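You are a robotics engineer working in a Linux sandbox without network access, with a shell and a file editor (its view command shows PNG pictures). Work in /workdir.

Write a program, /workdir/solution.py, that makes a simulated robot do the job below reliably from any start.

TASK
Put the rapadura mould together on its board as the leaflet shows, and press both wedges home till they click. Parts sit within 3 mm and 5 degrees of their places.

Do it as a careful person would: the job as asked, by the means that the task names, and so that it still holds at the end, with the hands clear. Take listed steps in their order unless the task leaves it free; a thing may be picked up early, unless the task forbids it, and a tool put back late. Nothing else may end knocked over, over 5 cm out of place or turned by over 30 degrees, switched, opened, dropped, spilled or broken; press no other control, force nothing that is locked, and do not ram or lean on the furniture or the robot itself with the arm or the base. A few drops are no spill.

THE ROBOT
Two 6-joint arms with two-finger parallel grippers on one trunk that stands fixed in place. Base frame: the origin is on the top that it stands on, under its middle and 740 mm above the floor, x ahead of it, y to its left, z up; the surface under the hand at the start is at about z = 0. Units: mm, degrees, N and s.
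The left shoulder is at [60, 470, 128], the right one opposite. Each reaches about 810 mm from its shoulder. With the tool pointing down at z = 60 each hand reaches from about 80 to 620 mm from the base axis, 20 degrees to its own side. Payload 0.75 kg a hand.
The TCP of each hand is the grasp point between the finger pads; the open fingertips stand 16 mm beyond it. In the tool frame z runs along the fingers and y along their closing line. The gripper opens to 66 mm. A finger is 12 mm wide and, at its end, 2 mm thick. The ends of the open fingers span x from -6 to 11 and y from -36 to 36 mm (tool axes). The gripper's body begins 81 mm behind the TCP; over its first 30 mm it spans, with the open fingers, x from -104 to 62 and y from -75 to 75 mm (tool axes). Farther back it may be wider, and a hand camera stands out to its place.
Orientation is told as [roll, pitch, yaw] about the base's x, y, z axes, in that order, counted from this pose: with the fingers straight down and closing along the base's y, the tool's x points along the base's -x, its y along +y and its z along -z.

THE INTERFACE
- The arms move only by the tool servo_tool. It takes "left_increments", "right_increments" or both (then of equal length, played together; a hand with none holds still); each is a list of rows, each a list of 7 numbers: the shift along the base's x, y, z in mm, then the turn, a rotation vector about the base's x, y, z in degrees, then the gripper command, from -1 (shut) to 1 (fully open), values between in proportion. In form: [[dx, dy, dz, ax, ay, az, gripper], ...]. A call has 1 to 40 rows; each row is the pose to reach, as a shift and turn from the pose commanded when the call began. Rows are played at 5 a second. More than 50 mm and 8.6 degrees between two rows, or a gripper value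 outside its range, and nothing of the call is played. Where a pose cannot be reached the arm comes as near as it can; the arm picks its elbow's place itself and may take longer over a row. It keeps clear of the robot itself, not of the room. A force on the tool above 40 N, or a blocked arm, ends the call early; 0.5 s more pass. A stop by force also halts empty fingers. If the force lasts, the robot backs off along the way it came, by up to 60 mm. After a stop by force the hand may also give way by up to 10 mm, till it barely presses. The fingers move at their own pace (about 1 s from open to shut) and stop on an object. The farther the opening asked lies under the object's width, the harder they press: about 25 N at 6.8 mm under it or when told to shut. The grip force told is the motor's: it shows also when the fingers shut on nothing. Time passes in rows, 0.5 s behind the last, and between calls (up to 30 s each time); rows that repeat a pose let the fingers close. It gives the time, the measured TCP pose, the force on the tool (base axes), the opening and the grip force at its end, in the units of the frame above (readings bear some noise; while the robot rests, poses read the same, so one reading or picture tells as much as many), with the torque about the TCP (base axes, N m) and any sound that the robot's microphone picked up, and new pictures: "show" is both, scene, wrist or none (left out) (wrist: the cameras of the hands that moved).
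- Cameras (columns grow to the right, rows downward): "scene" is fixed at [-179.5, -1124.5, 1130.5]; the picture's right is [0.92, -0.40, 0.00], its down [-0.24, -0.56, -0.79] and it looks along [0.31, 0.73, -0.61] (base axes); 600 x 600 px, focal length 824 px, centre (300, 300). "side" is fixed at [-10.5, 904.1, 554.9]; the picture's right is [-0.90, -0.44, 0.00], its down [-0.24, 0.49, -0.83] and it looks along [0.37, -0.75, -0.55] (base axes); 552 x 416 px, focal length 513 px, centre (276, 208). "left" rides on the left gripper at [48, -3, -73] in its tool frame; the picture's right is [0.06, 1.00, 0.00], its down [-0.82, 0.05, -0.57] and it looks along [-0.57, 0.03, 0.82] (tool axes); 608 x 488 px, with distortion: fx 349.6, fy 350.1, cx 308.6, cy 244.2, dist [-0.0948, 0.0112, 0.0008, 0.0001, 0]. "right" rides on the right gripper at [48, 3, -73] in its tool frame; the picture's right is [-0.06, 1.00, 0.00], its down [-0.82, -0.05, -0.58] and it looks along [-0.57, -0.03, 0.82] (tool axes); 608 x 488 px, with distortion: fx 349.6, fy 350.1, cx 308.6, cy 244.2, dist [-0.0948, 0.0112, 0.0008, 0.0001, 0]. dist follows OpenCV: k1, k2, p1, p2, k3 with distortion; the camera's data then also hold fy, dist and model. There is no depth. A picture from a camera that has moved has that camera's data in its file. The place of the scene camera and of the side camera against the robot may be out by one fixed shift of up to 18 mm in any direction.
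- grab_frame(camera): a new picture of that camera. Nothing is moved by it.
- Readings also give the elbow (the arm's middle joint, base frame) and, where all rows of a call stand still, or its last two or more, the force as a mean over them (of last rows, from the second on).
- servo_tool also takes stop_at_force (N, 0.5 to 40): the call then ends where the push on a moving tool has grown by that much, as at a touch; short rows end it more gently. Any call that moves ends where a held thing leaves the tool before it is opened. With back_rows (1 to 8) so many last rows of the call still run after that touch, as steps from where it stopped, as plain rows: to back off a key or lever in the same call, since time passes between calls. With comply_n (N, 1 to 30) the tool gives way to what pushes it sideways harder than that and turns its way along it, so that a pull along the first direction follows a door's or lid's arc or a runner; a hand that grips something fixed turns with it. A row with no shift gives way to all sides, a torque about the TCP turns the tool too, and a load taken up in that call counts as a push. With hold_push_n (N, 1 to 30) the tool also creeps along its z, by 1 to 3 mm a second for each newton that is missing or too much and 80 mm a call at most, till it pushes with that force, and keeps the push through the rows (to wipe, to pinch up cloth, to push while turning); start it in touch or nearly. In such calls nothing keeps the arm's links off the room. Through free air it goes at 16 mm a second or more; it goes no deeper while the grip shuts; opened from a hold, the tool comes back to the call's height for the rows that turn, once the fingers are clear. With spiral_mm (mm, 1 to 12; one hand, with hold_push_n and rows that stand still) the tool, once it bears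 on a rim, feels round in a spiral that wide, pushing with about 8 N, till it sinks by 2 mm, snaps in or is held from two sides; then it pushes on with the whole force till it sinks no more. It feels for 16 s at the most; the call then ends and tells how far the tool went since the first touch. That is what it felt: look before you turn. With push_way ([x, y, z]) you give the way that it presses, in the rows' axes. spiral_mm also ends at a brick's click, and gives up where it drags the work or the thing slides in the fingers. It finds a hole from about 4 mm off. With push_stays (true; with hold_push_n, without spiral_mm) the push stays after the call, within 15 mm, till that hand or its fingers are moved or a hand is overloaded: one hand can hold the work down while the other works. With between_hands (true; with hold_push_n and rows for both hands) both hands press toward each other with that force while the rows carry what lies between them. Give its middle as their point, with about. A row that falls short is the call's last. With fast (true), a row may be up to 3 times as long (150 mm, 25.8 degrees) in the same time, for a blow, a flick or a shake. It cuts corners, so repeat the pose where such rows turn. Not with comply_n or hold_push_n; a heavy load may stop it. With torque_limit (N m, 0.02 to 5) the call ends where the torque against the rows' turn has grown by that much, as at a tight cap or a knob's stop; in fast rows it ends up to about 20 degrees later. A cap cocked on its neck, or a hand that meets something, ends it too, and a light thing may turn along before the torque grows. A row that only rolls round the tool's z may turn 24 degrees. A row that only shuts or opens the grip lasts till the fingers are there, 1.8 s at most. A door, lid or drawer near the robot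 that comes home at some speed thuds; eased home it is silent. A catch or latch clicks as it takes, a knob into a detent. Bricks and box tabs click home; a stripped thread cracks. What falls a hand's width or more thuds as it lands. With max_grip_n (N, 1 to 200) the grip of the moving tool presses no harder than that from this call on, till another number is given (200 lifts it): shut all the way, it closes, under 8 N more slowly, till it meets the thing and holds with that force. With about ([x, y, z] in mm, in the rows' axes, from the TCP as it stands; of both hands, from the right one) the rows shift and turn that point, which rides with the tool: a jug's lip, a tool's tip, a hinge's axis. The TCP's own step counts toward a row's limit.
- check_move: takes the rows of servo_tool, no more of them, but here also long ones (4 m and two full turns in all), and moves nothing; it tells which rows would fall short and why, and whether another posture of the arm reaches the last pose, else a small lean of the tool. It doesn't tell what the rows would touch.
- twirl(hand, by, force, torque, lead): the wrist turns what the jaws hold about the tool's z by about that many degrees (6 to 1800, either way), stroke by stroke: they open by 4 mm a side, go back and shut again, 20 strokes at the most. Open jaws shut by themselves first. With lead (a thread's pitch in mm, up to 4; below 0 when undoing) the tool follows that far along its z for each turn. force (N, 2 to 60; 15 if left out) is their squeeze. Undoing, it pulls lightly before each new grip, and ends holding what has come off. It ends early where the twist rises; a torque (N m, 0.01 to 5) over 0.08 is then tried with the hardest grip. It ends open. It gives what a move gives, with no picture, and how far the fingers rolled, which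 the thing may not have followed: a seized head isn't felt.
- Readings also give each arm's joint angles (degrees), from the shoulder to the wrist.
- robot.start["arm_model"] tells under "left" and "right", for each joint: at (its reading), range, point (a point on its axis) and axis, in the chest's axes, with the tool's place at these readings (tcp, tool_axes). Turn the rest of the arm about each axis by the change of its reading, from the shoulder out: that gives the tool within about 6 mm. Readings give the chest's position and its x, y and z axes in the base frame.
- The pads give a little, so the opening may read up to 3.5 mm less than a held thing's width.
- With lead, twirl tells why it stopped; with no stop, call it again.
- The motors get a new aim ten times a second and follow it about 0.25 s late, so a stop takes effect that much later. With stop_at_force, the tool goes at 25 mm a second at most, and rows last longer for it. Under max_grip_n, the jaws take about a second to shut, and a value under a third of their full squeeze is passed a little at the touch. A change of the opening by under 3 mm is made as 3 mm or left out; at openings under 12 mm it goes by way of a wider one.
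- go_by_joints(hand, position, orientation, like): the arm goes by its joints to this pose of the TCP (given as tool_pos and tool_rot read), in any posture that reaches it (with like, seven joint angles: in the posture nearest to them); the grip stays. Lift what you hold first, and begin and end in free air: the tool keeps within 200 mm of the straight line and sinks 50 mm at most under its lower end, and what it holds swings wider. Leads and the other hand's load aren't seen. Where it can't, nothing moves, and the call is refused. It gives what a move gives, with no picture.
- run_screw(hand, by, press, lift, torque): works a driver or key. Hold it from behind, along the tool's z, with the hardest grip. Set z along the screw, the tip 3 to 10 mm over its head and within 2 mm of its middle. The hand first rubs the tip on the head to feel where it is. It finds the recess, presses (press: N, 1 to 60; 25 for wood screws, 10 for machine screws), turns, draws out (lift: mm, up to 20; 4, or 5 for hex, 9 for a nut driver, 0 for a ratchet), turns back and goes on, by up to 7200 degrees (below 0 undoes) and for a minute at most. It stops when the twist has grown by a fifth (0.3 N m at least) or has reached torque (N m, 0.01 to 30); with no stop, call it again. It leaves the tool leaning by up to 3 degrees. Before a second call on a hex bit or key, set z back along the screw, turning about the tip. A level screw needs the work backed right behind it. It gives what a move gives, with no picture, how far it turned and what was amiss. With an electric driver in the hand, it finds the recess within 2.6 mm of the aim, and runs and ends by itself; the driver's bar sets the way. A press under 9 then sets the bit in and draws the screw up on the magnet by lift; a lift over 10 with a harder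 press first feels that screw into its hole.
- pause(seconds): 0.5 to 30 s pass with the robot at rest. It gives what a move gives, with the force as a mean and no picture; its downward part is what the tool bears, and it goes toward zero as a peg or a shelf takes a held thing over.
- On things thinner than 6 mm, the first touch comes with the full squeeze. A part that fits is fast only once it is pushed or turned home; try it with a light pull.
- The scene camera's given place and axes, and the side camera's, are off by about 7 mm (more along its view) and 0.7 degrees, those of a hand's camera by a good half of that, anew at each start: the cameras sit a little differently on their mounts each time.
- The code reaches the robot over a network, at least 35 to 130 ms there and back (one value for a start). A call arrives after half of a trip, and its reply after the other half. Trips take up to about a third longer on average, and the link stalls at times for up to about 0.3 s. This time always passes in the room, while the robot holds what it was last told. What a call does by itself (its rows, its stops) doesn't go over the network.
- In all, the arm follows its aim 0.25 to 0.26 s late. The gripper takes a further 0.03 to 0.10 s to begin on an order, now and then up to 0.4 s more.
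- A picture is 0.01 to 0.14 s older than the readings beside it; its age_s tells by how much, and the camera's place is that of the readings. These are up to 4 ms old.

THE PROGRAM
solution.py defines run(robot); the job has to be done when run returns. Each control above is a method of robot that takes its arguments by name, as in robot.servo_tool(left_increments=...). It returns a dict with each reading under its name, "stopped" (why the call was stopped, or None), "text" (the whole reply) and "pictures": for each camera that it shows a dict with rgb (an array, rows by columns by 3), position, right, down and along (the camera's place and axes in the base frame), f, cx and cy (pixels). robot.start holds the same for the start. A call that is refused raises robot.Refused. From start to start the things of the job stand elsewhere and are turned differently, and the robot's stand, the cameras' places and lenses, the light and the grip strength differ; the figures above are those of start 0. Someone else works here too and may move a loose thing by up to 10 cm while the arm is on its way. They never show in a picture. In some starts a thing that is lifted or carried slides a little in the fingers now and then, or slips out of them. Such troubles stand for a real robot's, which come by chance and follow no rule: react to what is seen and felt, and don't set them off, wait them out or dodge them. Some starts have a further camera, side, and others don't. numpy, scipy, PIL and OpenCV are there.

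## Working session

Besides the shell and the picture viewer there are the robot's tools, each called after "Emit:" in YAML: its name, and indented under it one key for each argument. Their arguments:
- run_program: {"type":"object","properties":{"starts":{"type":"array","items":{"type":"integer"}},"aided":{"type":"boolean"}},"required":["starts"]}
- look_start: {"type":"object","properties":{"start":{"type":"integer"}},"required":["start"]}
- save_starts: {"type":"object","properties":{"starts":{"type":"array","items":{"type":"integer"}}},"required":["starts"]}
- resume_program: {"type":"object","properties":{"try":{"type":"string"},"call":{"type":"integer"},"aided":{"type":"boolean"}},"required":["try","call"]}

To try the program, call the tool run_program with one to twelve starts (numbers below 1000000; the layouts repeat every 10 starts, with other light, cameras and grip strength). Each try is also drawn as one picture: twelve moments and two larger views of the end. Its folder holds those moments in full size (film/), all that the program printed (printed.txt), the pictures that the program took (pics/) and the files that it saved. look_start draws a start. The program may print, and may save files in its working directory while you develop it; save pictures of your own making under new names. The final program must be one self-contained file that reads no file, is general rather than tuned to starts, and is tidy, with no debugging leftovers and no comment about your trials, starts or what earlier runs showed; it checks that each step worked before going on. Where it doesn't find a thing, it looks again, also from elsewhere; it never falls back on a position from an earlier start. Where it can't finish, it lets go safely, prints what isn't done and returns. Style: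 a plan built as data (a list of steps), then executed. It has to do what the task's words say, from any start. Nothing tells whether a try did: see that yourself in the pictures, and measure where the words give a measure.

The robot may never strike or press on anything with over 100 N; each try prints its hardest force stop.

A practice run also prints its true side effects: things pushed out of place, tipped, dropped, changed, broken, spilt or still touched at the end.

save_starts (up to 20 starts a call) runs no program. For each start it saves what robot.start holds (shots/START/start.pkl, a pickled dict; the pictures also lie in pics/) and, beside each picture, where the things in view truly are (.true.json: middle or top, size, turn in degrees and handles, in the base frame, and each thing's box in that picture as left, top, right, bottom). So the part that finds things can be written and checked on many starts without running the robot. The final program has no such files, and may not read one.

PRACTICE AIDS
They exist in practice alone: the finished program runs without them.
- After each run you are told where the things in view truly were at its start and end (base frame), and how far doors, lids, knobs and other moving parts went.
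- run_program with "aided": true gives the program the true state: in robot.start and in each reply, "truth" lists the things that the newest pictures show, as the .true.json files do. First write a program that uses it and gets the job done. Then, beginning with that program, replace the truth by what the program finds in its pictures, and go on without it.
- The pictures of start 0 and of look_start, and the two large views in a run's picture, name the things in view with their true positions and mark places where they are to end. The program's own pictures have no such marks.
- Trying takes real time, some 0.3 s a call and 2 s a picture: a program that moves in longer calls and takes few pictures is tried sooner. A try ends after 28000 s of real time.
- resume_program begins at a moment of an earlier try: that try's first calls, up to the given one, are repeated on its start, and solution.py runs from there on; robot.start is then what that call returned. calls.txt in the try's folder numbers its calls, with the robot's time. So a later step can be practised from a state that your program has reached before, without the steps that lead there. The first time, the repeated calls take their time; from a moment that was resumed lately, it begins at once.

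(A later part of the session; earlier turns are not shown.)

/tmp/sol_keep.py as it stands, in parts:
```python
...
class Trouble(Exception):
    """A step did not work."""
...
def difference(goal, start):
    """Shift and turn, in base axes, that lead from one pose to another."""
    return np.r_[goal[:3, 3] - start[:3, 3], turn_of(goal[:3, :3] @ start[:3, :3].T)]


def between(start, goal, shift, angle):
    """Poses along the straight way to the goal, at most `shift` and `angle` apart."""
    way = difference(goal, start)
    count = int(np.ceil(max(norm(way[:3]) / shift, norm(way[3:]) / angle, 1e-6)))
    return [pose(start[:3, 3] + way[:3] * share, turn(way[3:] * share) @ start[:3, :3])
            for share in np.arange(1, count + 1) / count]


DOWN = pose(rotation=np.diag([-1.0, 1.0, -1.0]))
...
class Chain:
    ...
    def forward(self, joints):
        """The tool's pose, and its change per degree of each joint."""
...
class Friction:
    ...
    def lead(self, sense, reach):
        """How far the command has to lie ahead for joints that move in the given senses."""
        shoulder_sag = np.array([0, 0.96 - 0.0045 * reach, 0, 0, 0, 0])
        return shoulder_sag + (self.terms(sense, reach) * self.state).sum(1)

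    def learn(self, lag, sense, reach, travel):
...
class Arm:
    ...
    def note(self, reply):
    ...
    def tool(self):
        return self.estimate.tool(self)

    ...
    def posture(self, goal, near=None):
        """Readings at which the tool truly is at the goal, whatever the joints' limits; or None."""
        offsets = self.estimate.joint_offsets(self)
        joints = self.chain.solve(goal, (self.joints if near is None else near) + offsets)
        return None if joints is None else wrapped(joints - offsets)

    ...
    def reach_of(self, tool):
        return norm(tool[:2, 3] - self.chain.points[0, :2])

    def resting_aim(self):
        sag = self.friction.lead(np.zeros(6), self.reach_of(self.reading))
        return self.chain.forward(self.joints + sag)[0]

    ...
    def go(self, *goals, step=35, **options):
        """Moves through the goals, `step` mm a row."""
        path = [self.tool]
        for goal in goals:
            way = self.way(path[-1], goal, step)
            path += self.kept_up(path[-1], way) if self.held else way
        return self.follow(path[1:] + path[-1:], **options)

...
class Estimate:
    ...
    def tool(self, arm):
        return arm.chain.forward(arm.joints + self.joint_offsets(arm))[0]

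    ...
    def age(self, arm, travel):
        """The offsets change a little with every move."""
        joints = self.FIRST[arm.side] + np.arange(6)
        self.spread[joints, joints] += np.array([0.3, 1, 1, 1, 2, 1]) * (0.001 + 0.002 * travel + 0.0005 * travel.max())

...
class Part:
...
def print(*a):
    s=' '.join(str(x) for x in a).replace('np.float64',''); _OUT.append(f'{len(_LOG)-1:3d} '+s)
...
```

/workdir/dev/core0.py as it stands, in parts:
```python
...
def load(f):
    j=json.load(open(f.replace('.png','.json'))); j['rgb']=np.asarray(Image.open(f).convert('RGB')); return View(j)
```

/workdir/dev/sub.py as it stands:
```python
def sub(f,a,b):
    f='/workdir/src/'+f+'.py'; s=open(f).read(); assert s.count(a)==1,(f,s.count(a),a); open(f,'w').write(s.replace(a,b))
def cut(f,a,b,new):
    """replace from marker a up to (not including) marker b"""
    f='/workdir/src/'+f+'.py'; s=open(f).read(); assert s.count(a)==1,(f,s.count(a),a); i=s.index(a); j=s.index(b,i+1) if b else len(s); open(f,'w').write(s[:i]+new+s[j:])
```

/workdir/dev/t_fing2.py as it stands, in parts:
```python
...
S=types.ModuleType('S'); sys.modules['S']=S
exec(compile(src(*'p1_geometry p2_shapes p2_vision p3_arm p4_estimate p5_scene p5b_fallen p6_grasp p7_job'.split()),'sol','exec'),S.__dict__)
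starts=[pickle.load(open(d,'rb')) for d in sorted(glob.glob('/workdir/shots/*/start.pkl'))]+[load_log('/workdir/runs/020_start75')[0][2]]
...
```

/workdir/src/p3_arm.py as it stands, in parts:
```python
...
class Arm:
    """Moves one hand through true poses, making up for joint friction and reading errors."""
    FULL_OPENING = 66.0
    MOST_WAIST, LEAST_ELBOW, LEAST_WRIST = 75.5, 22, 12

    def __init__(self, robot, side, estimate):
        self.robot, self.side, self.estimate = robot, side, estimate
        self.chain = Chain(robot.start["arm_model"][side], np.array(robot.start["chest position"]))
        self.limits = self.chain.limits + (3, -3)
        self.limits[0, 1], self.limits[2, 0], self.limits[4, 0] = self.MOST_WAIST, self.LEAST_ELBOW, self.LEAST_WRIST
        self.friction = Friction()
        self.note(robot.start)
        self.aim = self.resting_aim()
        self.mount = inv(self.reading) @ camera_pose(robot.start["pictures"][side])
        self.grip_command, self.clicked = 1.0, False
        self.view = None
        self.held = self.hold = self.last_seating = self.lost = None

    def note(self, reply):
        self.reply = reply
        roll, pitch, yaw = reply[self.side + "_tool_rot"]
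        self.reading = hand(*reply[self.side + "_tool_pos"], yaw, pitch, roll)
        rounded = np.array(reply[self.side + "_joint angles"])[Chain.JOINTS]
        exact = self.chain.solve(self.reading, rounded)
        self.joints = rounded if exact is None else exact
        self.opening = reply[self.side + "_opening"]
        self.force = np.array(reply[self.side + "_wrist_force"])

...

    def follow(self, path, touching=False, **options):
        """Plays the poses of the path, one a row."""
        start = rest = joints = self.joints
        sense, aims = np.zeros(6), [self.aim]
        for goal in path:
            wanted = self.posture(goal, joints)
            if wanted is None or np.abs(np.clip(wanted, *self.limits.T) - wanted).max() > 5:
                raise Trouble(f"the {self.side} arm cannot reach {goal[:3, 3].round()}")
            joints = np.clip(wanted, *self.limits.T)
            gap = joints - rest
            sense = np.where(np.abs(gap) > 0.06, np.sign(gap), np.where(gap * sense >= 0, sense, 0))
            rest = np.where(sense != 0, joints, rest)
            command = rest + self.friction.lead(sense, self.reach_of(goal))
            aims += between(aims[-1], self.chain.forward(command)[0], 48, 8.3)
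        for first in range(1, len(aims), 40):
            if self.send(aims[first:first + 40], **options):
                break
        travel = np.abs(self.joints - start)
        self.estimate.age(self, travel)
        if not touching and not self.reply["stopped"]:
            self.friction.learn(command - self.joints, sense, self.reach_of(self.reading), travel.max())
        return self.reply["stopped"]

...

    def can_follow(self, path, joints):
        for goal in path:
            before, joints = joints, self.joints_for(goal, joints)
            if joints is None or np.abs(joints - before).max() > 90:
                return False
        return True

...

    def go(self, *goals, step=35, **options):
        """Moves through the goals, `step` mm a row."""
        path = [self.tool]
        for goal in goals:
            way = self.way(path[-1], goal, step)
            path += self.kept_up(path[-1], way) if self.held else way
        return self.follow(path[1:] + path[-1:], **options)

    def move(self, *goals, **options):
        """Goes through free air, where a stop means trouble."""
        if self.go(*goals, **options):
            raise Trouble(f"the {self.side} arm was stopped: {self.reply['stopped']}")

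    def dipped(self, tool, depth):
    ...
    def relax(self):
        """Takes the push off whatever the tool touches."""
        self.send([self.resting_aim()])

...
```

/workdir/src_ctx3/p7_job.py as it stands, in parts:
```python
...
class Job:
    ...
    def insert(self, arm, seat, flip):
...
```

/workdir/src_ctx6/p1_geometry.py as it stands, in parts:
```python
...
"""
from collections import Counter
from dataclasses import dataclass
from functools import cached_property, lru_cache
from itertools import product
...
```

```bash
cd /workdir; cp -r src src_ctx7; cd dev; python3 - <<'E'
from sub import *
sub('p3_arm','''        self.grip_command, self.clicked = 1.0, False
        self.view = None
''','''        self.grip_command, self.clicked, self.aim_known = 1.0, False, True
        self.view = None
''')
sub('p3_arm','''    def note(self, reply):
        self.reply = reply
''','''    def note(self, reply):
''')
cut('p3_arm','    def follow(self','    def can_follow','''    def renew_aim(self):
        """After a stop it is not known which pose the rows count from, so that pose is set anew."""
        self.aim = self.resting_aim()
        angles = Rotation.from_matrix((self.aim @ inv(DOWN))[:3, :3]).as_euler("xyz", degrees=True)
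        self.aim_known = False
        with suppress(self.robot.Refused):
            self.note(self.robot.go_by_joints(hand=self.side, position=self.aim[:3, 3].tolist(),
                                              orientation=angles.tolist(), like=np.insert(self.joints, 2, 0).tolist()))
            self.aim_known = True

    def follow(self, path, touching=False):
        """Plays the poses of the path, one a row. Tells why the arm was stopped, if it was."""
        start = rest = joints = self.joints
        sense, aims = np.zeros(6), [self.aim]
        for goal in path:
            wanted = self.posture(goal, joints)
            if wanted is None or np.abs(np.clip(wanted, *self.limits.T) - wanted).max() > 5:
                raise Trouble(f"the {self.side} arm cannot reach {goal[:3, 3].round()}")
            joints = np.clip(wanted, *self.limits.T)
            gap = joints - rest
            sense = np.where(np.abs(gap) > 0.06, np.sign(gap), np.where(gap * sense >= 0, sense, 0))
            rest = np.where(sense != 0, joints, rest)
            command = rest + self.friction.lead(sense, self.reach_of(goal))
            aims += between(aims[-1], self.chain.forward(command)[0], *self.LONGEST_ROW)
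        learning, stopped = self.aim_known and not touching, None
        for first in range(1, len(aims), 40):
            stopped = stopped or self.send(aims[first:first + 40])
        travel = np.abs(self.joints - start)
        self.estimate.age(self, travel)
        if learning and not stopped:
            self.friction.learn(command - self.joints, sense, self.reach_of(self.reading), travel.max())
        return stopped

    def send(self, aims):
        rows = [[*difference(aim, self.aim).tolist(), self.grip_command] for aim in aims]
        reply = self.robot.servo_tool(**{self.side + "_increments": rows})
        self.note(reply)
        self.aim = aims[-1]
        self.clicked |= any(sound in reply.get("heard", "") for sound in ("snap", "click"))
        stopped = reply["stopped"] or ("out of reach" if "out of reach" in reply["text"] else "")
        if stopped or reply.get("heard"): print('   !!', stopped, reply.get("heard"), self.opening, self.tool[:3, 3])  # dev
        if stopped or not self.aim_known:
            self.renew_aim()
        if self.held and (self.opening < 5 or "left the tool" in stopped):
            self.held, self.lost = None, Part(self.held, self.tool @ self.hold)
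            raise Trouble(f"the {self.lost.shape.name} has slipped out of the fingers")
        return stopped

''')
sub('p3_arm','''    def go(self, *goals, step=35, **options):''','''    def go(self, *goals, step=35, touching=False):''')
sub('p3_arm','''        return self.follow(path[1:] + path[-1:], **options)

    def move(self, *goals, **options):
        """Goes through free air, where a stop means trouble."""
        if self.go(*goals, **options):
            raise Trouble(f"the {self.side} arm was stopped: {self.reply['stopped']}")
''','''        return self.follow(path[1:] + path[-1:], touching)

    def move(self, *goals, step=35):
        """Goes through free air, where a stop means trouble."""
        stopped = self.go(*goals, step=step)
        if stopped:
            raise Trouble(f"the {self.side} arm did not get through: {stopped}")
''')
sub('p3_arm','''        self.send([self.resting_aim()])''','''        self.send(between(self.aim, self.resting_aim(), *self.LONGEST_ROW))''')
sub('p3_arm','''    FULL_OPENING = 66.0
''','''    FULL_OPENING, LONGEST_ROW = 66.0, (48, 8.3)
''')
sub('p1_geometry','''from collections import Counter
''','''from collections import Counter
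from contextlib import suppress
''')
E
grep -n "\.reply" ../src/p*.py; cd ..; grep -E "TROUBLE|relay|fallen\?|slide |aside|!!|confirm|found|chose" runs/025_start16/out.txt | head -60
```

```text
 14   found wedge [((554.0), (-99.0), (37.0), -125), ((524.0), (-144.0), (37.0), -125)]
 18   found cross slat [((278.0), (-155.0), (18.0), 94), ((437.0), (-168.0), (18.0), 96), ((223.0), (-161.0), (18.0), 86), ((129.0), (-107.0), (18.0), 52)]
 21   found long slat [((350.0), (523.0), (21.0), 168), ((364.0), (445.0), (21.0), 0), ((346.0), (377.0), (21.0), 3)]
 21   chose [349.9 522.8  20.5] [ -3.    0.   36.2   0.   -0.  180. ] 0.7
 31    !! None thud 45.4 [349.9 484.1 136.2]
 31 stand long slat 1 in its groove: TROUBLE forced drop
 59      fallen? 0.66 1016 [344.8 504.6  22.4] up [0.0, -0.0, 1.0]
 59      fallen? 0.68 439 [345.4 377.5  20.7] up [0.01, -0.01, -1.0]
 61   found long slat [((345.0), (505.0), (20.0), 166), ((345.0), (378.0), (21.0), -177), ((366.0), (445.0), (21.0), 0)]
 61   chose [344.8 504.6  20.5] [ -3.    0.   36.2   0.   -0.  180. ] 0.7
 91   chose [365.7 445.   20.5] [ 3.   0.  36.2  0.   0.   0. ] 0.7
128   relay left [345.4 377.5  20.7] [([3.0, -0.0, 7.0], [0.0, 0.0, 1.0]), ([-73.0, -14.0, 20.0], [0.0, 1.0, -0.0]), ([3.0, 0.0, 36.0], [0.0, 0.0, -1.0])]
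132      confirm 0.8 190 [ 0.1  0.3  1.9 -1.7  0.4  0. ]
143      confirm 0.41 162 [-1.7 -0.9 -2.4  0.8 -0.5  0.3]
143 stand long slat 3 in its groove: TROUBLE the long slat is not where it was
170   relay left [331.  418.5  20.5] [([3.0, -0.0, 7.0], [0.0, 0.0, 1.0]), ([-73.0, -14.0, 20.0], [0.0, 1.0, -0.0]), ([3.0, 0.0, 36.0], [0.0, 0.0, -1.0])]
173      confirm 0.77 194 [ 0.7  0.  -0.3 -1.7  0.1  0.1]
185      confirm 0.42 162 [-3.9  0.  -2.5  1.1  0.3  0.7]
185 stand long slat 3 in its groove: TROUBLE the long slat is not where it was
213   relay left [330.1 420.1  20.5] [([3.0, -0.0, 7.0], [0.0, 0.0, 1.0]), ([-73.0, -14.0, 20.0], [0.0, 1.0, -0.0]), ([3.0, 0.0, 36.0], [0.0, 0.0, -1.0])]
216      confirm 0.78 193 [-1.8  0.4  0.5 -1.1  0.   0.3]
226      confirm 0.42 161 [-3.2 -0.1 -2.3  1.2  0.2  0.6]
226 stand long slat 3 in its groove: TROUBLE the long slat is not where it was
253   relay left [330.  420.6  20.5] [([3.0, -0.0, 7.0], [0.0, 0.0, 1.0]), ([-73.0, -14.0, 20.0], [0.0, 1.0, -0.0]), ([3.0, 0.0, 36.0], [0.0, 0.0, -1.0])]
256      confirm 0.76 191 [-0.5  0.5 -0.2 -1.7 -0.4 -0. ]
266      confirm 0.42 162 [-6.8 -0.6 -2.4  0.4  0.4 -0.2]
266 stand long slat 3 in its groove: TROUBLE the long slat is not where it was
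293   relay left [329.3 419.1  20.5] [([3.0, -0.0, 7.0], [0.0, 0.0, 1.0]), ([-73.0, -14.0, 20.0], [0.0, 1.0, -0.0]), ([3.0, 0.0, 36.0], [0.0, 0.0, -1.0])]
298      confirm 0.77 190 [-0.7  0.4 -0.5 -1.6 -0.1  0.1]
310      confirm 0.43 160 [-4.3 -1.1 -2.4  1.5  0.5  0.9]
310 stand long slat 3 in its groove: TROUBLE the long slat is not where it was
338   relay left [332.1 419.7  20.5] [([3.0, -0.0, 7.0], [0.0, 0.0, 1.0]), ([-73.0, -14.0, 20.0], [0.0, 1.0, -0.0]), ([3.0, 0.0, 36.0], [0.0, 0.0, -1.0])]
341      confirm 0.78 194 [-0.6  0.5  0.1 -1.5 -0.2  0.3]
353      confirm 0.42 163 [-7.2 -0.8 -2.6  0.6  0.7  0.2]
353 stand long slat 3 in its groove: TROUBLE the long slat is not where it was
```

```bash
cd /workdir/dev; cat tr.py; python3 tr.py 025_start16 0 200 "long slat" | head -40
```

```text
"""tr.py run from to name: truth changes"""
from lib import *
d=glob.glob(f'/workdir/runs/{sys.argv[1]}')[0]; log=pickle.load(open(d+'/log.pkl','rb')); last=set()
for k in range(max(int(sys.argv[2])-1,0),min(int(sys.argv[3])+1,len(log))):
    T={(t['name'],*map(int,t['centre']),int(t['yaw']),t['tilt']) for t in log[k][2].get('truth',[]) if len(sys.argv)<5 or sys.argv[4] in t['name']}
    if T-last and k>=int(sys.argv[2]): print(k,log[k][0][:5],sorted(T-last))
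    last|=T
0 start [('long slat', 354, 375, 21, 3, 0), ('long slat', 358, 521, 21, -13, 0), ('long slat', 374, 442, 21, -1, 0)]
28 servo [('long slat', 356, 521, 39, -13, 0)]
29 servo [('long slat', 355, 521, 120, -13, 0)]
30 servo [('long slat', 355, 502, 119, -16, 1)]
31 servo [('long slat', 356, 502, 21, -15, 0)]
70 servo [('long slat', 356, 501, 21, -15, 0)]
71 servo [('long slat', 356, 501, 40, -15, 0)]
72 servo [('long slat', 356, 502, 121, -15, 0)]
73 servo [('long slat', 383, 152, 112, -90, 1)]
75 servo [('long slat', 389, 149, 58, -90, 0)]
76 servo [('long slat', 387, 148, 56, -90, 0)]
77 servo [('long slat', 387, 148, 58, -90, 0)]
78 servo [('long slat', 385, 150, 55, -90, 0)]
79 grab_ [('long slat', 384, 150, 55, -90, 0)]
80 servo [('long slat', 386, 150, 57, -90, 0)]
82 servo [('long slat', 386, 149, 55, -90, 0)]
83 servo [('long slat', 386, 149, 54, -90, 1)]
84 servo [('long slat', 386, 150, 46, -90, 0)]
87 servo [('long slat', 385, 150, 46, -90, 0)]
97 servo [('long slat', 374, 443, 21, -1, 0)]
98 servo [('long slat', 374, 443, 39, -1, 0)]
99 servo [('long slat', 375, 444, 120, -1, 0)]
100 servo [('long slat', 320, 149, 119, -90, 0)]
102 servo [('long slat', 319, 149, 59, -90, 1)]
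103 servo [('long slat', 319, 149, 56, -90, 0)]
104 servo [('long slat', 320, 150, 56, -90, 0)]
106 servo [('long slat', 320, 149, 54, -90, 1)]
107 servo [('long slat', 320, 149, 48, -90, 1)]
109 servo [('long slat', 321, 148, 53, -90, 1)]
110 servo [('long slat', 322, 148, 54, -90, 1)]
111 servo [('long slat', 320, 149, 53, -90, 1)]
112 servo [('long slat', 320, 148, 53, -90, 1)]
113 servo [('long slat', 320, 148, 54, -90, 1)]
114 servo [('long slat', 320, 148, 48, -90, 1)]
116 servo [('long slat', 320, 150, 55, -90, 1)]
117 servo [('long slat', 321, 150, 55, -90, 1)]
121 servo [('long slat', 320, 151, 46, -90, 0)]
135 servo [('long slat', 354, 376, 21, 2, 0)]
136 servo [('long slat', 355, 376, 40, 2, 1)]
137 servo [('long slat', 355, 377, 122, 3, 1)]
```

```bash
cd /workdir; cat dev/best.py; python3 - <<'E'
import pickle,numpy as np
np.set_printoptions(suppress=True,linewidth=200,precision=1)
F=pickle.load(open('runs/025_start16/fits.pkl','rb'))
import sys; sys.path.insert(0,'dev')
from collections import defaultdict
rows=[f for f in F if 45<=f['call']<=59 and f['name']=='long slat']
print(len(rows), sorted({f['call'] for f in rows}))
c=max(f['call'] for f in rows)
for f in rows:
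    if f['call']==c: print(round(f['score'],2),f['count'],f['place'][:3,3],f['place'][:3,2],f['change'])
E
```

```text
"""best.py run:call ... : last fit of the picture, cropped"""
from lib import *
import cv2
ims=[];sc=1.0
for w in sys.argv[1:]:
    r,k=w.split(':');k=int(k); d=glob.glob(f'/workdir/runs/{r}')[0]; log=pickle.load(open(d+'/log.pkl','rb')); log=load_log(d); F=pickle.load(open(d+'/fits.pkl','rb'))
    k=max(i for i in range(k+1) if log[i][2]['pictures']); p=next(iter(log[k][2]['pictures'].values())); im=(255*(p['rgb']/255.)**.8).astype(np.uint8)
    fs=[f for f in F if f['call']==k]
    for f,c in ((fs[0],(0,255,255)),(fs[-1],(0,0,255))):
        for u in f['px'].astype(float): cv2.circle(im,tuple(np.round(u*16).astype(int).tolist()),12,c,-1,cv2.LINE_AA,4)
    im=np.ascontiguousarray(im[::-1,::-1]); cv2.putText(im,w+' '+' '.join(f"{f['name'][0]}{f['score']:.2f}/{f['count']}" for f in fs),(4,14),0,.42,(255,255,0),1,cv2.LINE_AA); ims.append(Image.fromarray(im))
tile(ims,'v/m.png',min(3,len(ims)))
132 [46, 48, 51, 53, 55, 57, 59]
0.66 1016 [  -2.5 -136.5  295.8] [-0.   0.8 -0.6] [ 1.7 -1.   1.9 -0.1 -0.1  2.2]
0.55 786 [  -4.1 -103.5  271.3] [ 0.  -0.8  0.6] [ 2.1  1.  -2.   0.1  0.2 -2.1]
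0.26 1008 [  -2.8 -121.   286.6] [-0.1  0.8 -0.6] [  2.3   0.8 -10.1   0.5   1.1   2.8]
0.31 822 [ -1.2 -71.4 252.6] [-0.  -0.8  0.5] [ 0.3 -4.5 -8.8 -5.8  2.3 -1. ]
0.66 1016 [  -2.5 -136.5  295.8] [-0.   0.8 -0.6] [ 0. -0.  0.  0.  0.  0.]
0.55 786 [  -4.1 -103.5  271.3] [ 0.  -0.8  0.6] [ 0.5  0.1 -0.1  0.1  0.1  0.1]
0.52 1023 [  59.7 -154.3  269.1] [-0.   0.8 -0.6] [-35.   -0.    0.1  -0.    0.1   0.1]
0.5 787 [  22.4 -111.1  259.9] [ 0.  -0.8  0.6] [ 5.6  0.  -0.2  0.   0.  -0. ]
0.66 1016 [  -2.5 -136.5  295.8] [-0.   0.8 -0.6] [-35.  -0.   0.   0.   0.   0.]
0.5 745 [-41.2 -92.7 287.3] [ 0.  -0.8  0.6] [ 7.3  0.1 -0.2 -0.1  0.   0.1]
0.53 1021 [  59.7 -154.3  269.1] [-0.   0.8 -0.6] [-2.  -0.   0.  -0.   0.   0.1]
0.46 769 [  50.2 -119.1  248.1] [ 0.  -0.8  0.6] [ 7.4  0.  -0.1  0.1  0.  -0. ]
0.54 964 [ -64.5 -118.7  322.5] [-0.   0.8 -0.6] [ 1.8 -0.  -0.  -0.   0.  -0.1]
0.5 742 [-41.3 -92.7 287.3] [ 0.  -0.8  0.6] [-25.6   0.1  -0.2  -0.1   0.    0.1]
0.46 497 [ 93.  -66.4 378.7] [-0.3  0.5 -0.8] [ -8.   -2.5  -9.4 -11.9   1.6   0.6]
0.41 361 [ 78.1 -43.3 342.3] [ 0.3 -0.5  0.8] [ -7.5  -5.9   5.6 -10.4  -0.3  -0.6]
0.46 495 [ 93.3 -66.4 378.9] [-0.3  0.5 -0.8] [-0.2  0.2 -0.2  0.3  0.2 -0. ]
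0.68 439 [ 80.1 -45.9 347.2] [ 0.  -0.8  0.6] [ -0.4   0.5   1.2 -25.    0.1  -0.2]
0.47 495 [ 94.1 -65.4 379. ] [-0.3  0.5 -0.8] [34.7  1.5 -0.   2.   0.4  0. ]
0.62 442 [101.1 -57.7 330.9] [ 0.  -0.8  0.6] [  5.6   0.5   1.5 -25.1   0.4  -0.1]
0.47 491 [ 94.  -65.4 379. ] [-0.3  0.5 -0.8] [-35.2   1.4  -0.1   1.9   0.3   0. ]
0.65 408 [ 50.2 -29.  370.5] [ 0.  -0.8  0.6] [  6.1   0.3   1.  -25.1   0.2  -0.1]
0.39 480 [143.8 -94.3 340. ] [-0.3  0.5 -0.8] [-1.8  0.6 -0.7  0.2 -0.3 -0.3]
0.54 455 [120.8 -68.8 315.3] [ 0.  -0.8  0.6] [ 11.1   0.6   1.5 -25.1   0.4  -0.1]
0.43 427 [ 43.  -38.7 419. ] [-0.3  0.5 -0.8] [ 1.9  0.1 -0.8  0.1  0.4 -0.1]
0.59 395 [ 34.7 -20.2 382.7] [ 0.  -0.8  0.6] [ -5.3   0.2   0.9 -25.1   0.3  -0.1]
```

```bash
cd /workdir; for s in 1 20; do echo == $s; grep -E "TROUBLE|relay|fallen\?|slide |aside|!!|confirm|found|slid" runs/025_start$s/out.txt | cut -c1-190 | head -75; done
```

```text
== 1
 14   found wedge [((502.0), (-141.0), (37.0), -60), ((525.0), (-186.0), (37.0), -62)]
 18   found cross slat [((313.0), (-134.0), (18.0), 72), ((404.0), (-192.0), (18.0), 89), ((433.0), (-154.0), (18.0), 90), ((176.0), (-156.0), (18.0), 59)]
 21   found long slat [((447.0), (538.0), (21.0), 174), ((341.0), (402.0), (21.0), 2), ((346.0), (474.0), (21.0), 2)]
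 60 stand long slat 2 in its groove: TROUBLE forced drop
 89      fallen? 0.83 815 [310.6 332.9  35.8] up [-0.2, -0.98, -0.09]
 91   found long slat [((311.0), (333.0), (36.0), 65), ((346.0), (474.0), (21.0), 2)]
 91   relay left [310.6 332.9  35.8] [([-3.0, -14.0, 20.0], [0.0, 1.0, -0.0]), ([73.0, -0.0, 7.0], [0.0, 0.0, 1.0]), ([3.0, 0.0, 36.0], [0.0, 0.0, -1.0])]
 94      confirm 0.85 215 [-0.   0.4 -0.4  0.1  0.2  0.2]
104      confirm 0.81 154 [ 0.2  2.4  0.6  0.3  0.4 -0.4]
108      confirm 0.84 159 [-2.1 -0.7 -1.8 -0.7  0.4 -0.1]
113      confirm 0.83 159 [-0.1 -0.1 -0.4 -0.1  0.2 -0.1]
122       still 0.78 slid 0.87 [ 0.5 -0.1 -0.6 -0.3 -1.   0. ]
127      confirm 0.77 222 [-1.6 -0.4 -0.9  0.1  0.6 -0.2]
129      confirm 0.76 237 [ 0.   0.1  0.2 -0.1  0.1  0. ]
140       still 0.36 slid 0.72 [-2.4 -0.1 -5.6  0.   0.2  0.1]
158       still 0.6 slid 0.8 [ 1.   0.1  0.2  0.1 -2.2 -0.1]
203    !! stopped in row 5 (left hand): the held thing left the tool; the commanded pose is now the measured one None 0.0 [ 192.  -114.6  119.9]
203 lay cross slat 1 into its notches: TROUBLE the cross slat has slipped out of the fingers
237      fallen? 0.55 598 [ 173.1 -150.    10.1] up [-0.0, -0.01, 1.0]
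237      fallen? 0.56 595 [ 173.2 -149.9   10.1] up [0.0, 0.01, 1.0]
237      fallen? 0.49 95 [ 388.8 -262.8   60.6] up [-0.01, 0.67, 0.74]
241   found cross slat [((406.0), (-193.0), (18.0), 90), ((314.0), (-134.0), (18.0), 72), ((436.0), (-155.0), (18.0), 91), ((174.0), (-153.0), (18.0), 60)]
258 lay cross slat 1 into its notches: TROUBLE forced drop
295      fallen? 0.84 857 [255.6  28.   50.5] up [-0.46, 0.88, -0.09]
295      fallen? 0.36 228 [ 303.7 -196.1   18. ] up [-0.12, -0.47, -0.87]
298   found cross slat [((256.0), (28.0), (50.0), -166), ((406.0), (-193.0), (18.0), 90), ((313.0), (-135.0), (18.0), 72), ((436.0), (-155.0), (18.0), 91)]
298   relay right [255.6  28.   50.5] [([-30.0, 14.0, 18.0], [0.0, -1.0, -0.0]), ([37.0, 0.0, 33.0], [-0.1, 0.0, -1.0])]
301      confirm 0.93 229 [ 0.6 -1.3 -0.1 -0.5 -0.1 -0.3]
316      confirm 0.64 150 [ 1.  -2.7 -2.7 -0.6  0.8 -0.3]
321      confirm 0.6 167 [-0.   0.3 -0.8  0.9 -0.7 -0.2]
321 lay cross slat 1 into its notches: TROUBLE the cross slat is not where it was
379       still 0.79 slid 0.88 [ 1.2 -0.   0.6 -0.  -0.1 -0. ]
480       still 0.74 slid 0.94 [-0.7  0.2  1.4 -0.1  2.  -0.3]
578       still 0.85 slid 0.95 [ 0.1 -0.  -1.4  0.  -0.2  0. ]
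586       still 0.84 slid 0.95 [ 0.2 -0.  -1.8 -0.  -0.5  0. ]
587 lay cross slat 3 into its notches: TROUBLE the cross slat does not go into its seat
595       still 0.68 slid 0.75 [-0.1 -0.1 -2.4  0.   0.   0. ]
635       still 0.52 slid 0.88 [  0.8   0.1 -13.7   0.1  -0.6   0.2]
667   relay right [ 285.9 -317.6    6. ] [([36.0, 14.0, 18.0], [0.0, -1.0, -0.0]), ([-36.0, 0.0, 34.0], [0.0, 0.0, -1.0])]
674      confirm 0.49 155 [10.8 -0.6 -4.9 -1.   0.3 -2.6]
674 lay cross slat 4 into its notches: TROUBLE the cross slat is not where it was
708      fallen? 0.58 663 [ 229.5 -310.7    2.8] up [-0.01, -1.0, -0.01]
730      fallen? 0.53 149 [385.  139.6  18.7] up [-0.0, 0.52, 0.86]
741      fallen? 0.5 164 [ 221.9 -282.8   35.5] up [0.54, -0.76, 0.36]
752      fallen? 0.06 455 [293.  440.6  16.3] up [-0.0, 0.0, 1.0]
767      fallen? 0.36 200 [ 227.1 -286.1   24.3] up [0.0, 0.79, 0.61]
778      fallen? 0.18 385 [259.6 299.6  14.3] up [-0.02, 0.02, 1.0]
789      fallen? 0.7 603 [ 227.2 -311.3    4.2] up [-0.0, 1.0, 0.0]
789   found cross slat [((227.0), (-311.0), (4.0), 1)]
789   relay right [ 227.2 -311.3    4.2] [([-36.0, 14.0, 18.0], [0.0, -1.0, -0.0]), ([36.0, 0.0, 34.0], [0.0, 0.0, -1.0])]
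794      confirm 0.92 151 [-0.7  5.2 -1.3 -0.5 -0.   0.6]
796      confirm 0.91 156 [ 0.1 -0.2 -0.1  0.3  0.  -0.1]
810      confirm 0.62 151 [ 1.3  0.5 -4.2  0.2 -0.9  0.3]
815      confirm 0.57 95 [-0.7 -0.4  0.6 -0.  -0.   0. ]
815 lay cross slat 4 into its notches: TROUBLE the cross slat is not where it was
845   relay right [ 301.3 -281.8    6. ] [([36.0, 14.0, 18.0], [0.0, -1.0, -0.0]), ([-36.0, 0.0, 34.0], [0.0, 0.0, -1.0])]
850      confirm 0.89 161 [-0.9 -0.4  4.6 -2.8 -0.1 -0.3]
864      confirm 0.78 147 [-1.4  2.4 -0.4  2.3  0.4 -0.3]
878       still 0.7 slid 0.81 [-0.7  0.1  0.2 -0.1  1.9  0.2]
885       still 0.64 slid 0.82 [-0.2 -0.   2.4 -0.   0.  -0.1]
909       still 0.8 slid 0.89 [ 0.6  0.  -0.5  0.  -0.9  0. ]
917       still 0.77 slid 0.88 [ 0.5  0.1 -1.  -0.  -0.8  0.1]
925       still 0.81 slid 0.87 [-0.5  0.  -2.   0.   0.2 -0. ]
933       still 0.59 slid 0.89 [ 0.2 -0.  -2.5  0.  -0.5  0. ]
941       still 0.63 slid 0.87 [ 0.2  0.  -2.5 -0.  -0.8 -0. ]
942 lay cross slat 4 into its notches: TROUBLE the cross slat does not go into its seat
950       still 0.31 slid 0.74 [ 0.1 -0.1 -5.2  0.   0.  -0.2]
991       still 0.67 slid 0.83 [-1.   0.  -0.9 -0.   2.5 -0. ]
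1025       still 0.74 slid 0.89 [ 1.2 -0.   0.1  0.  -2.5  0. ]
1033       still 0.66 slid 0.88 [ 0.1  0.  -1.9 -0.  -0.6 -0. ]
1041       still 0.76 slid 0.9 [ 1.2  0.  -1.1  0.  -2.5  0.1]
1045       still 0.72 slid 0.88 [-0.1  0.  -2.6 -0.  -0.2 -0. ]
1053       still 0.63 slid 0.91 [ 0.5  0.  -3.3 -0.  -0.8  0. ]
1076 press wedge 1 home: TROUBLE forced drop
1112      fallen? 0.63 260 [ 502.4 -142.    35.1] up [-0.02, -0.0, 1.0]
== 20
 14   found wedge [((496.0), (-146.0), (37.0), -86), ((492.0), (-93.0), (37.0), -87)]
 18   found cross slat [((356.0), (-167.0), (18.0), 87), ((407.0), (-198.0), (18.0), 78), ((278.0), (-155.0), (18.0), 85), ((190.0), (-52.0), (18.0), 108)]
 21   found long slat [((356.0), (454.0), (21.0), 173), ((444.0), (537.0), (21.0), 13), ((391.0), (372.0), (21.0), 167)]
 85 stand long slat 3 in its groove: TROUBLE forced drop
116      fallen? 0.72 922 [399.9 363.5  27.9] up [-0.13, 0.97, -0.18]
116   found long slat [((400.0), (364.0), (28.0), 145)]
116   relay left [399.9 363.5  27.9] [([3.0, 14.0, 20.0], [0.0, -1.0, -0.0]), ([73.0, -14.0, 20.0], [0.0, 1.0, -0.0]), ([-3.0, 0.0, 36.0], [0.0, 0.0, -1.0])]
120      confirm 0.02 204 [-2.1 -7.7  1.   0.1  1.   0.3]
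120 stand long slat 3 in its groove: TROUBLE the long slat is not where it was
151      fallen? 0.74 651 [412.8 458.2   6.6] up [-0.0, -1.0, 0.01]
151   found long slat [((413.0), (458.0), (7.0), -24)]
151   relay left [412.8 458.2   6.6] [([-3.0, -14.0, 20.0], [0.0, 1.0, -0.0]), ([73.0, -0.0, 7.0], [0.0, 0.0, 1.0]), ([3.0, 0.0, 36.0], [0.0, 0.0, -1.0])]
156      confirm 0.77 226 [ 0.1  1.  -2.5 -0.3 -0.   0.4]
168      confirm 0.85 158 [ 8.4 -0.1 -0.6 -0.5  0.1 -0.3]
170      confirm 0.65 162 [-3.8 -0.7 -3.7 -1.1  0.3  0. ]
173      confirm 0.68 162 [-3.9  0.  -1.9 -0.5  0.6 -0.1]
175      confirm 0.66 161 [-4.7 -0.3 -1.9 -0.5  0.5 -0.2]
184       still 0.47 slid 0.68 [ 0.8 -0.4  2.6 -0.4 -1.2 -0.1]
189      confirm 0.69 221 [ 3.8  0.2  4.1  0.9  0.6 -0.1]
191      confirm 0.67 231 [-0.1  0.5  0.4  0.5  0.2  0.1]
203       still 0.27 slid 0.64 [-0.7 -0.  -6.5  0.1 -0.5  0.1]
235    !! stopped in row 4 (left hand): the held thing left the tool; the commanded pose is now the measured one None 0.0 [ 281.9 -117.5   63.2]
235 lay cross slat 1 into its notches: TROUBLE the cross slat has slipped out of the fingers
273      fallen? 0.75 606 [ 280.5 -153.3   18.4] up [-0.0, -0.01, 1.0]
273      fallen? 0.69 497 [ 355.7 -165.7   17.7] up [-0.0, 0.0, 1.0]
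273      fallen? 0.73 498 [189.8 -50.8  18.1] up [0.0, 0.0, 1.0]
275   found cross slat [((281.0), (-153.0), (18.0), 85), ((356.0), (-166.0), (18.0), -92), ((190.0), (-51.0), (18.0), 108), ((408.0), (-196.0), (18.0), 78)]
292 lay cross slat 1 into its notches: TROUBLE forced drop
334      fallen? 0.59 748 [313.3 -99.3  18.5] up [-0.0, 0.42, -0.91]
334      fallen? 0.59 748 [313.3 -99.3  18.6] up [-0.0, 0.42, -0.91]
334      fallen? 0.74 514 [189.5 -50.5  17.9] up [-0.0, -0.0, 1.0]
334      fallen? 0.67 575 [ 356.2 -167.3   19. ] up [-0.0, 0.0, 1.0]
338   found cross slat [((189.0), (-51.0), (18.0), -72), ((356.0), (-167.0), (18.0), 86), ((407.0), (-196.0), (18.0), 78), ((306.0), (-96.0), (18.0), 44)]
368    !! stopped in row 8 (left hand): the held thing left the tool; the commanded pose is now the measured one None 0.0 [ 354.  -110.6  201.4]
368 lay cross slat 1 into its notches: TROUBLE the cross slat has slipped out of the fingers
403      fallen? 0.69 741 [ 386.4 -132.3    6.3] up [-0.0, 1.0, 0.0]
403      fallen? 0.7 725 [ 319.5 -105.4    6.5] up [-0.0, -1.0, -0.01]
403      fallen? 0.67 563 [ 412.4 -197.4   18.3] up [0.0, -0.02, 1.0]
407   found cross slat [((386.0), (-132.0), (6.0), 68), ((319.0), (-105.0), (6.0), 47), ((413.0), (-197.0), (18.0), 75), ((190.0), (-51.0), (18.0), 108)]
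434       still 0.73 slid 0.91 [-2.2 -0.1  0.7  0.1  3.7 -0. ]
544   relay right [ 386.4 -132.3    6.3] [([-36.0, 14.0, 18.0], [0.0, -1.0, -0.0]), ([36.0, 0.0, 34.0], [0.0, 0.0, -1.0])]
549      confirm 0.86 149 [ 1.8  0.1  1.   0.1 -0.3  0.3]
562      confirm 0.74 148 [ 1.5  2.  -4.1  0.8 -0.7  0.4]
566      confirm 0.56 93 [-4.6 -0.4  4.6 -0.1  0.   0.1]
566 lay cross slat 3 into its notches: TROUBLE the cross slat is not where it was
596   relay right [ 319.5 -105.4    6.5] [([-30.0, -14.0, 18.0], [0.0, 1.0, -0.0]), ([37.0, 0.0, 33.0], [-0.1, 0.0, -1.0])]
600      confirm 0.9 199 [ 0.8  0.7  0.3  1.7  0.2 -0. ]
613      confirm 0.72 136 [ 0.5  1.5 -5.   0.  -0.8 -0.1]
618      confirm 0.73 93 [-0.1 -0.2 -0.2 -0.7 -0.2  0.1]
623      confirm 0.73 91 [ 0.   0.1 -0.3 -0.7  0.3 -0. ]
628      confirm 0.74 93 [ 0.2 -0.3 -0.3 -0.7 -0.1  0.1]
642       still 0.75 slid 0.81 [-0.4 -0.3  1.2  0.1  1.7  0.4]
690   relay right [ 299.7 -280.9    6. ] [([36.0, 14.0, 18.0], [0.0, -1.0, -0.0]), ([-36.0, 0.0, 34.0], [0.0, 0.0, -1.0])]
695      confirm 0.86 164 [ 1.4 -1.6  0.6 -2.8 -0.1  0.8]
710      confirm 0.72 145 [-0.8  3.   0.   2.   1.3 -0.4]
715      confirm 0.68 92 [-0.2 -0.1 -0.8  0.1  0.8  0.1]
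719      confirm 0.68 155 [ 0.1 -0.5 -0.5  0.1  0.3 -0.2]
731       still 0.67 slid 0.82 [ 0.5  0.1  2.  -0.1 -2.  -0.1]
738       still 0.55 slid 0.84 [ 0.1  0.   3.3 -0.  -0.5  0. ]
744       still 0.73 slid 0.83 [ 0.3 -0.   2.4 -0.  -0.8  0. ]
750       still 0.79 slid 0.84 [ 0.4 -0.   1.2 -0.  -1.1  0. ]
778       still 0.67 slid 0.82 [-1.3  0.  -2.1  0.   2.2  0. ]
803 press wedge 1 home: TROUBLE forced drop
842      fallen? 0.68 268 [ 496.2 -143.4   36.4] up [0.01, 0.0, 1.0]
842      fallen? 0.36 133 [518.3  65.6  24.7] up [0.77, -0.29, 0.56]
851   found wedge [((496.0), (-144.0), (37.0), -86)]
870       still 0.64 slid 0.77 [-1.3  0.4 -0.   0.4  1.5  0.1]
878    !! None snap 28.8 [336.3  36.6  87.4]
895      fallen? 0.41 174 [504.1  60.3  30.8] up [0.72, 0.29, -0.63]
917      fallen? 0.8 128 [513.6  73.6   3.7] up [-0.98, -0.01, 0.19]
917   found wedge [((514.0), (74.0), (4.0), -58)]
917   slide [512.5  75.3  14.2] [  6.1 -34.5   0. ]
937      fallen? 0.83 276 [516.2  69.    3.7] up [-0.98, 0.0, 0.2]
937   found wedge [((516.0), (69.0), (4.0), -55)]
937   slide [514.9  70.8  14.2] [  3.5 -19.7   0. ]
```

```bash
cd /workdir; python3 dev/best.py 025_start1:321 025_start1:674 025_start1:815 025_start20:120 025_start20:566 025_start16:143
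```

```text
(no output)
```

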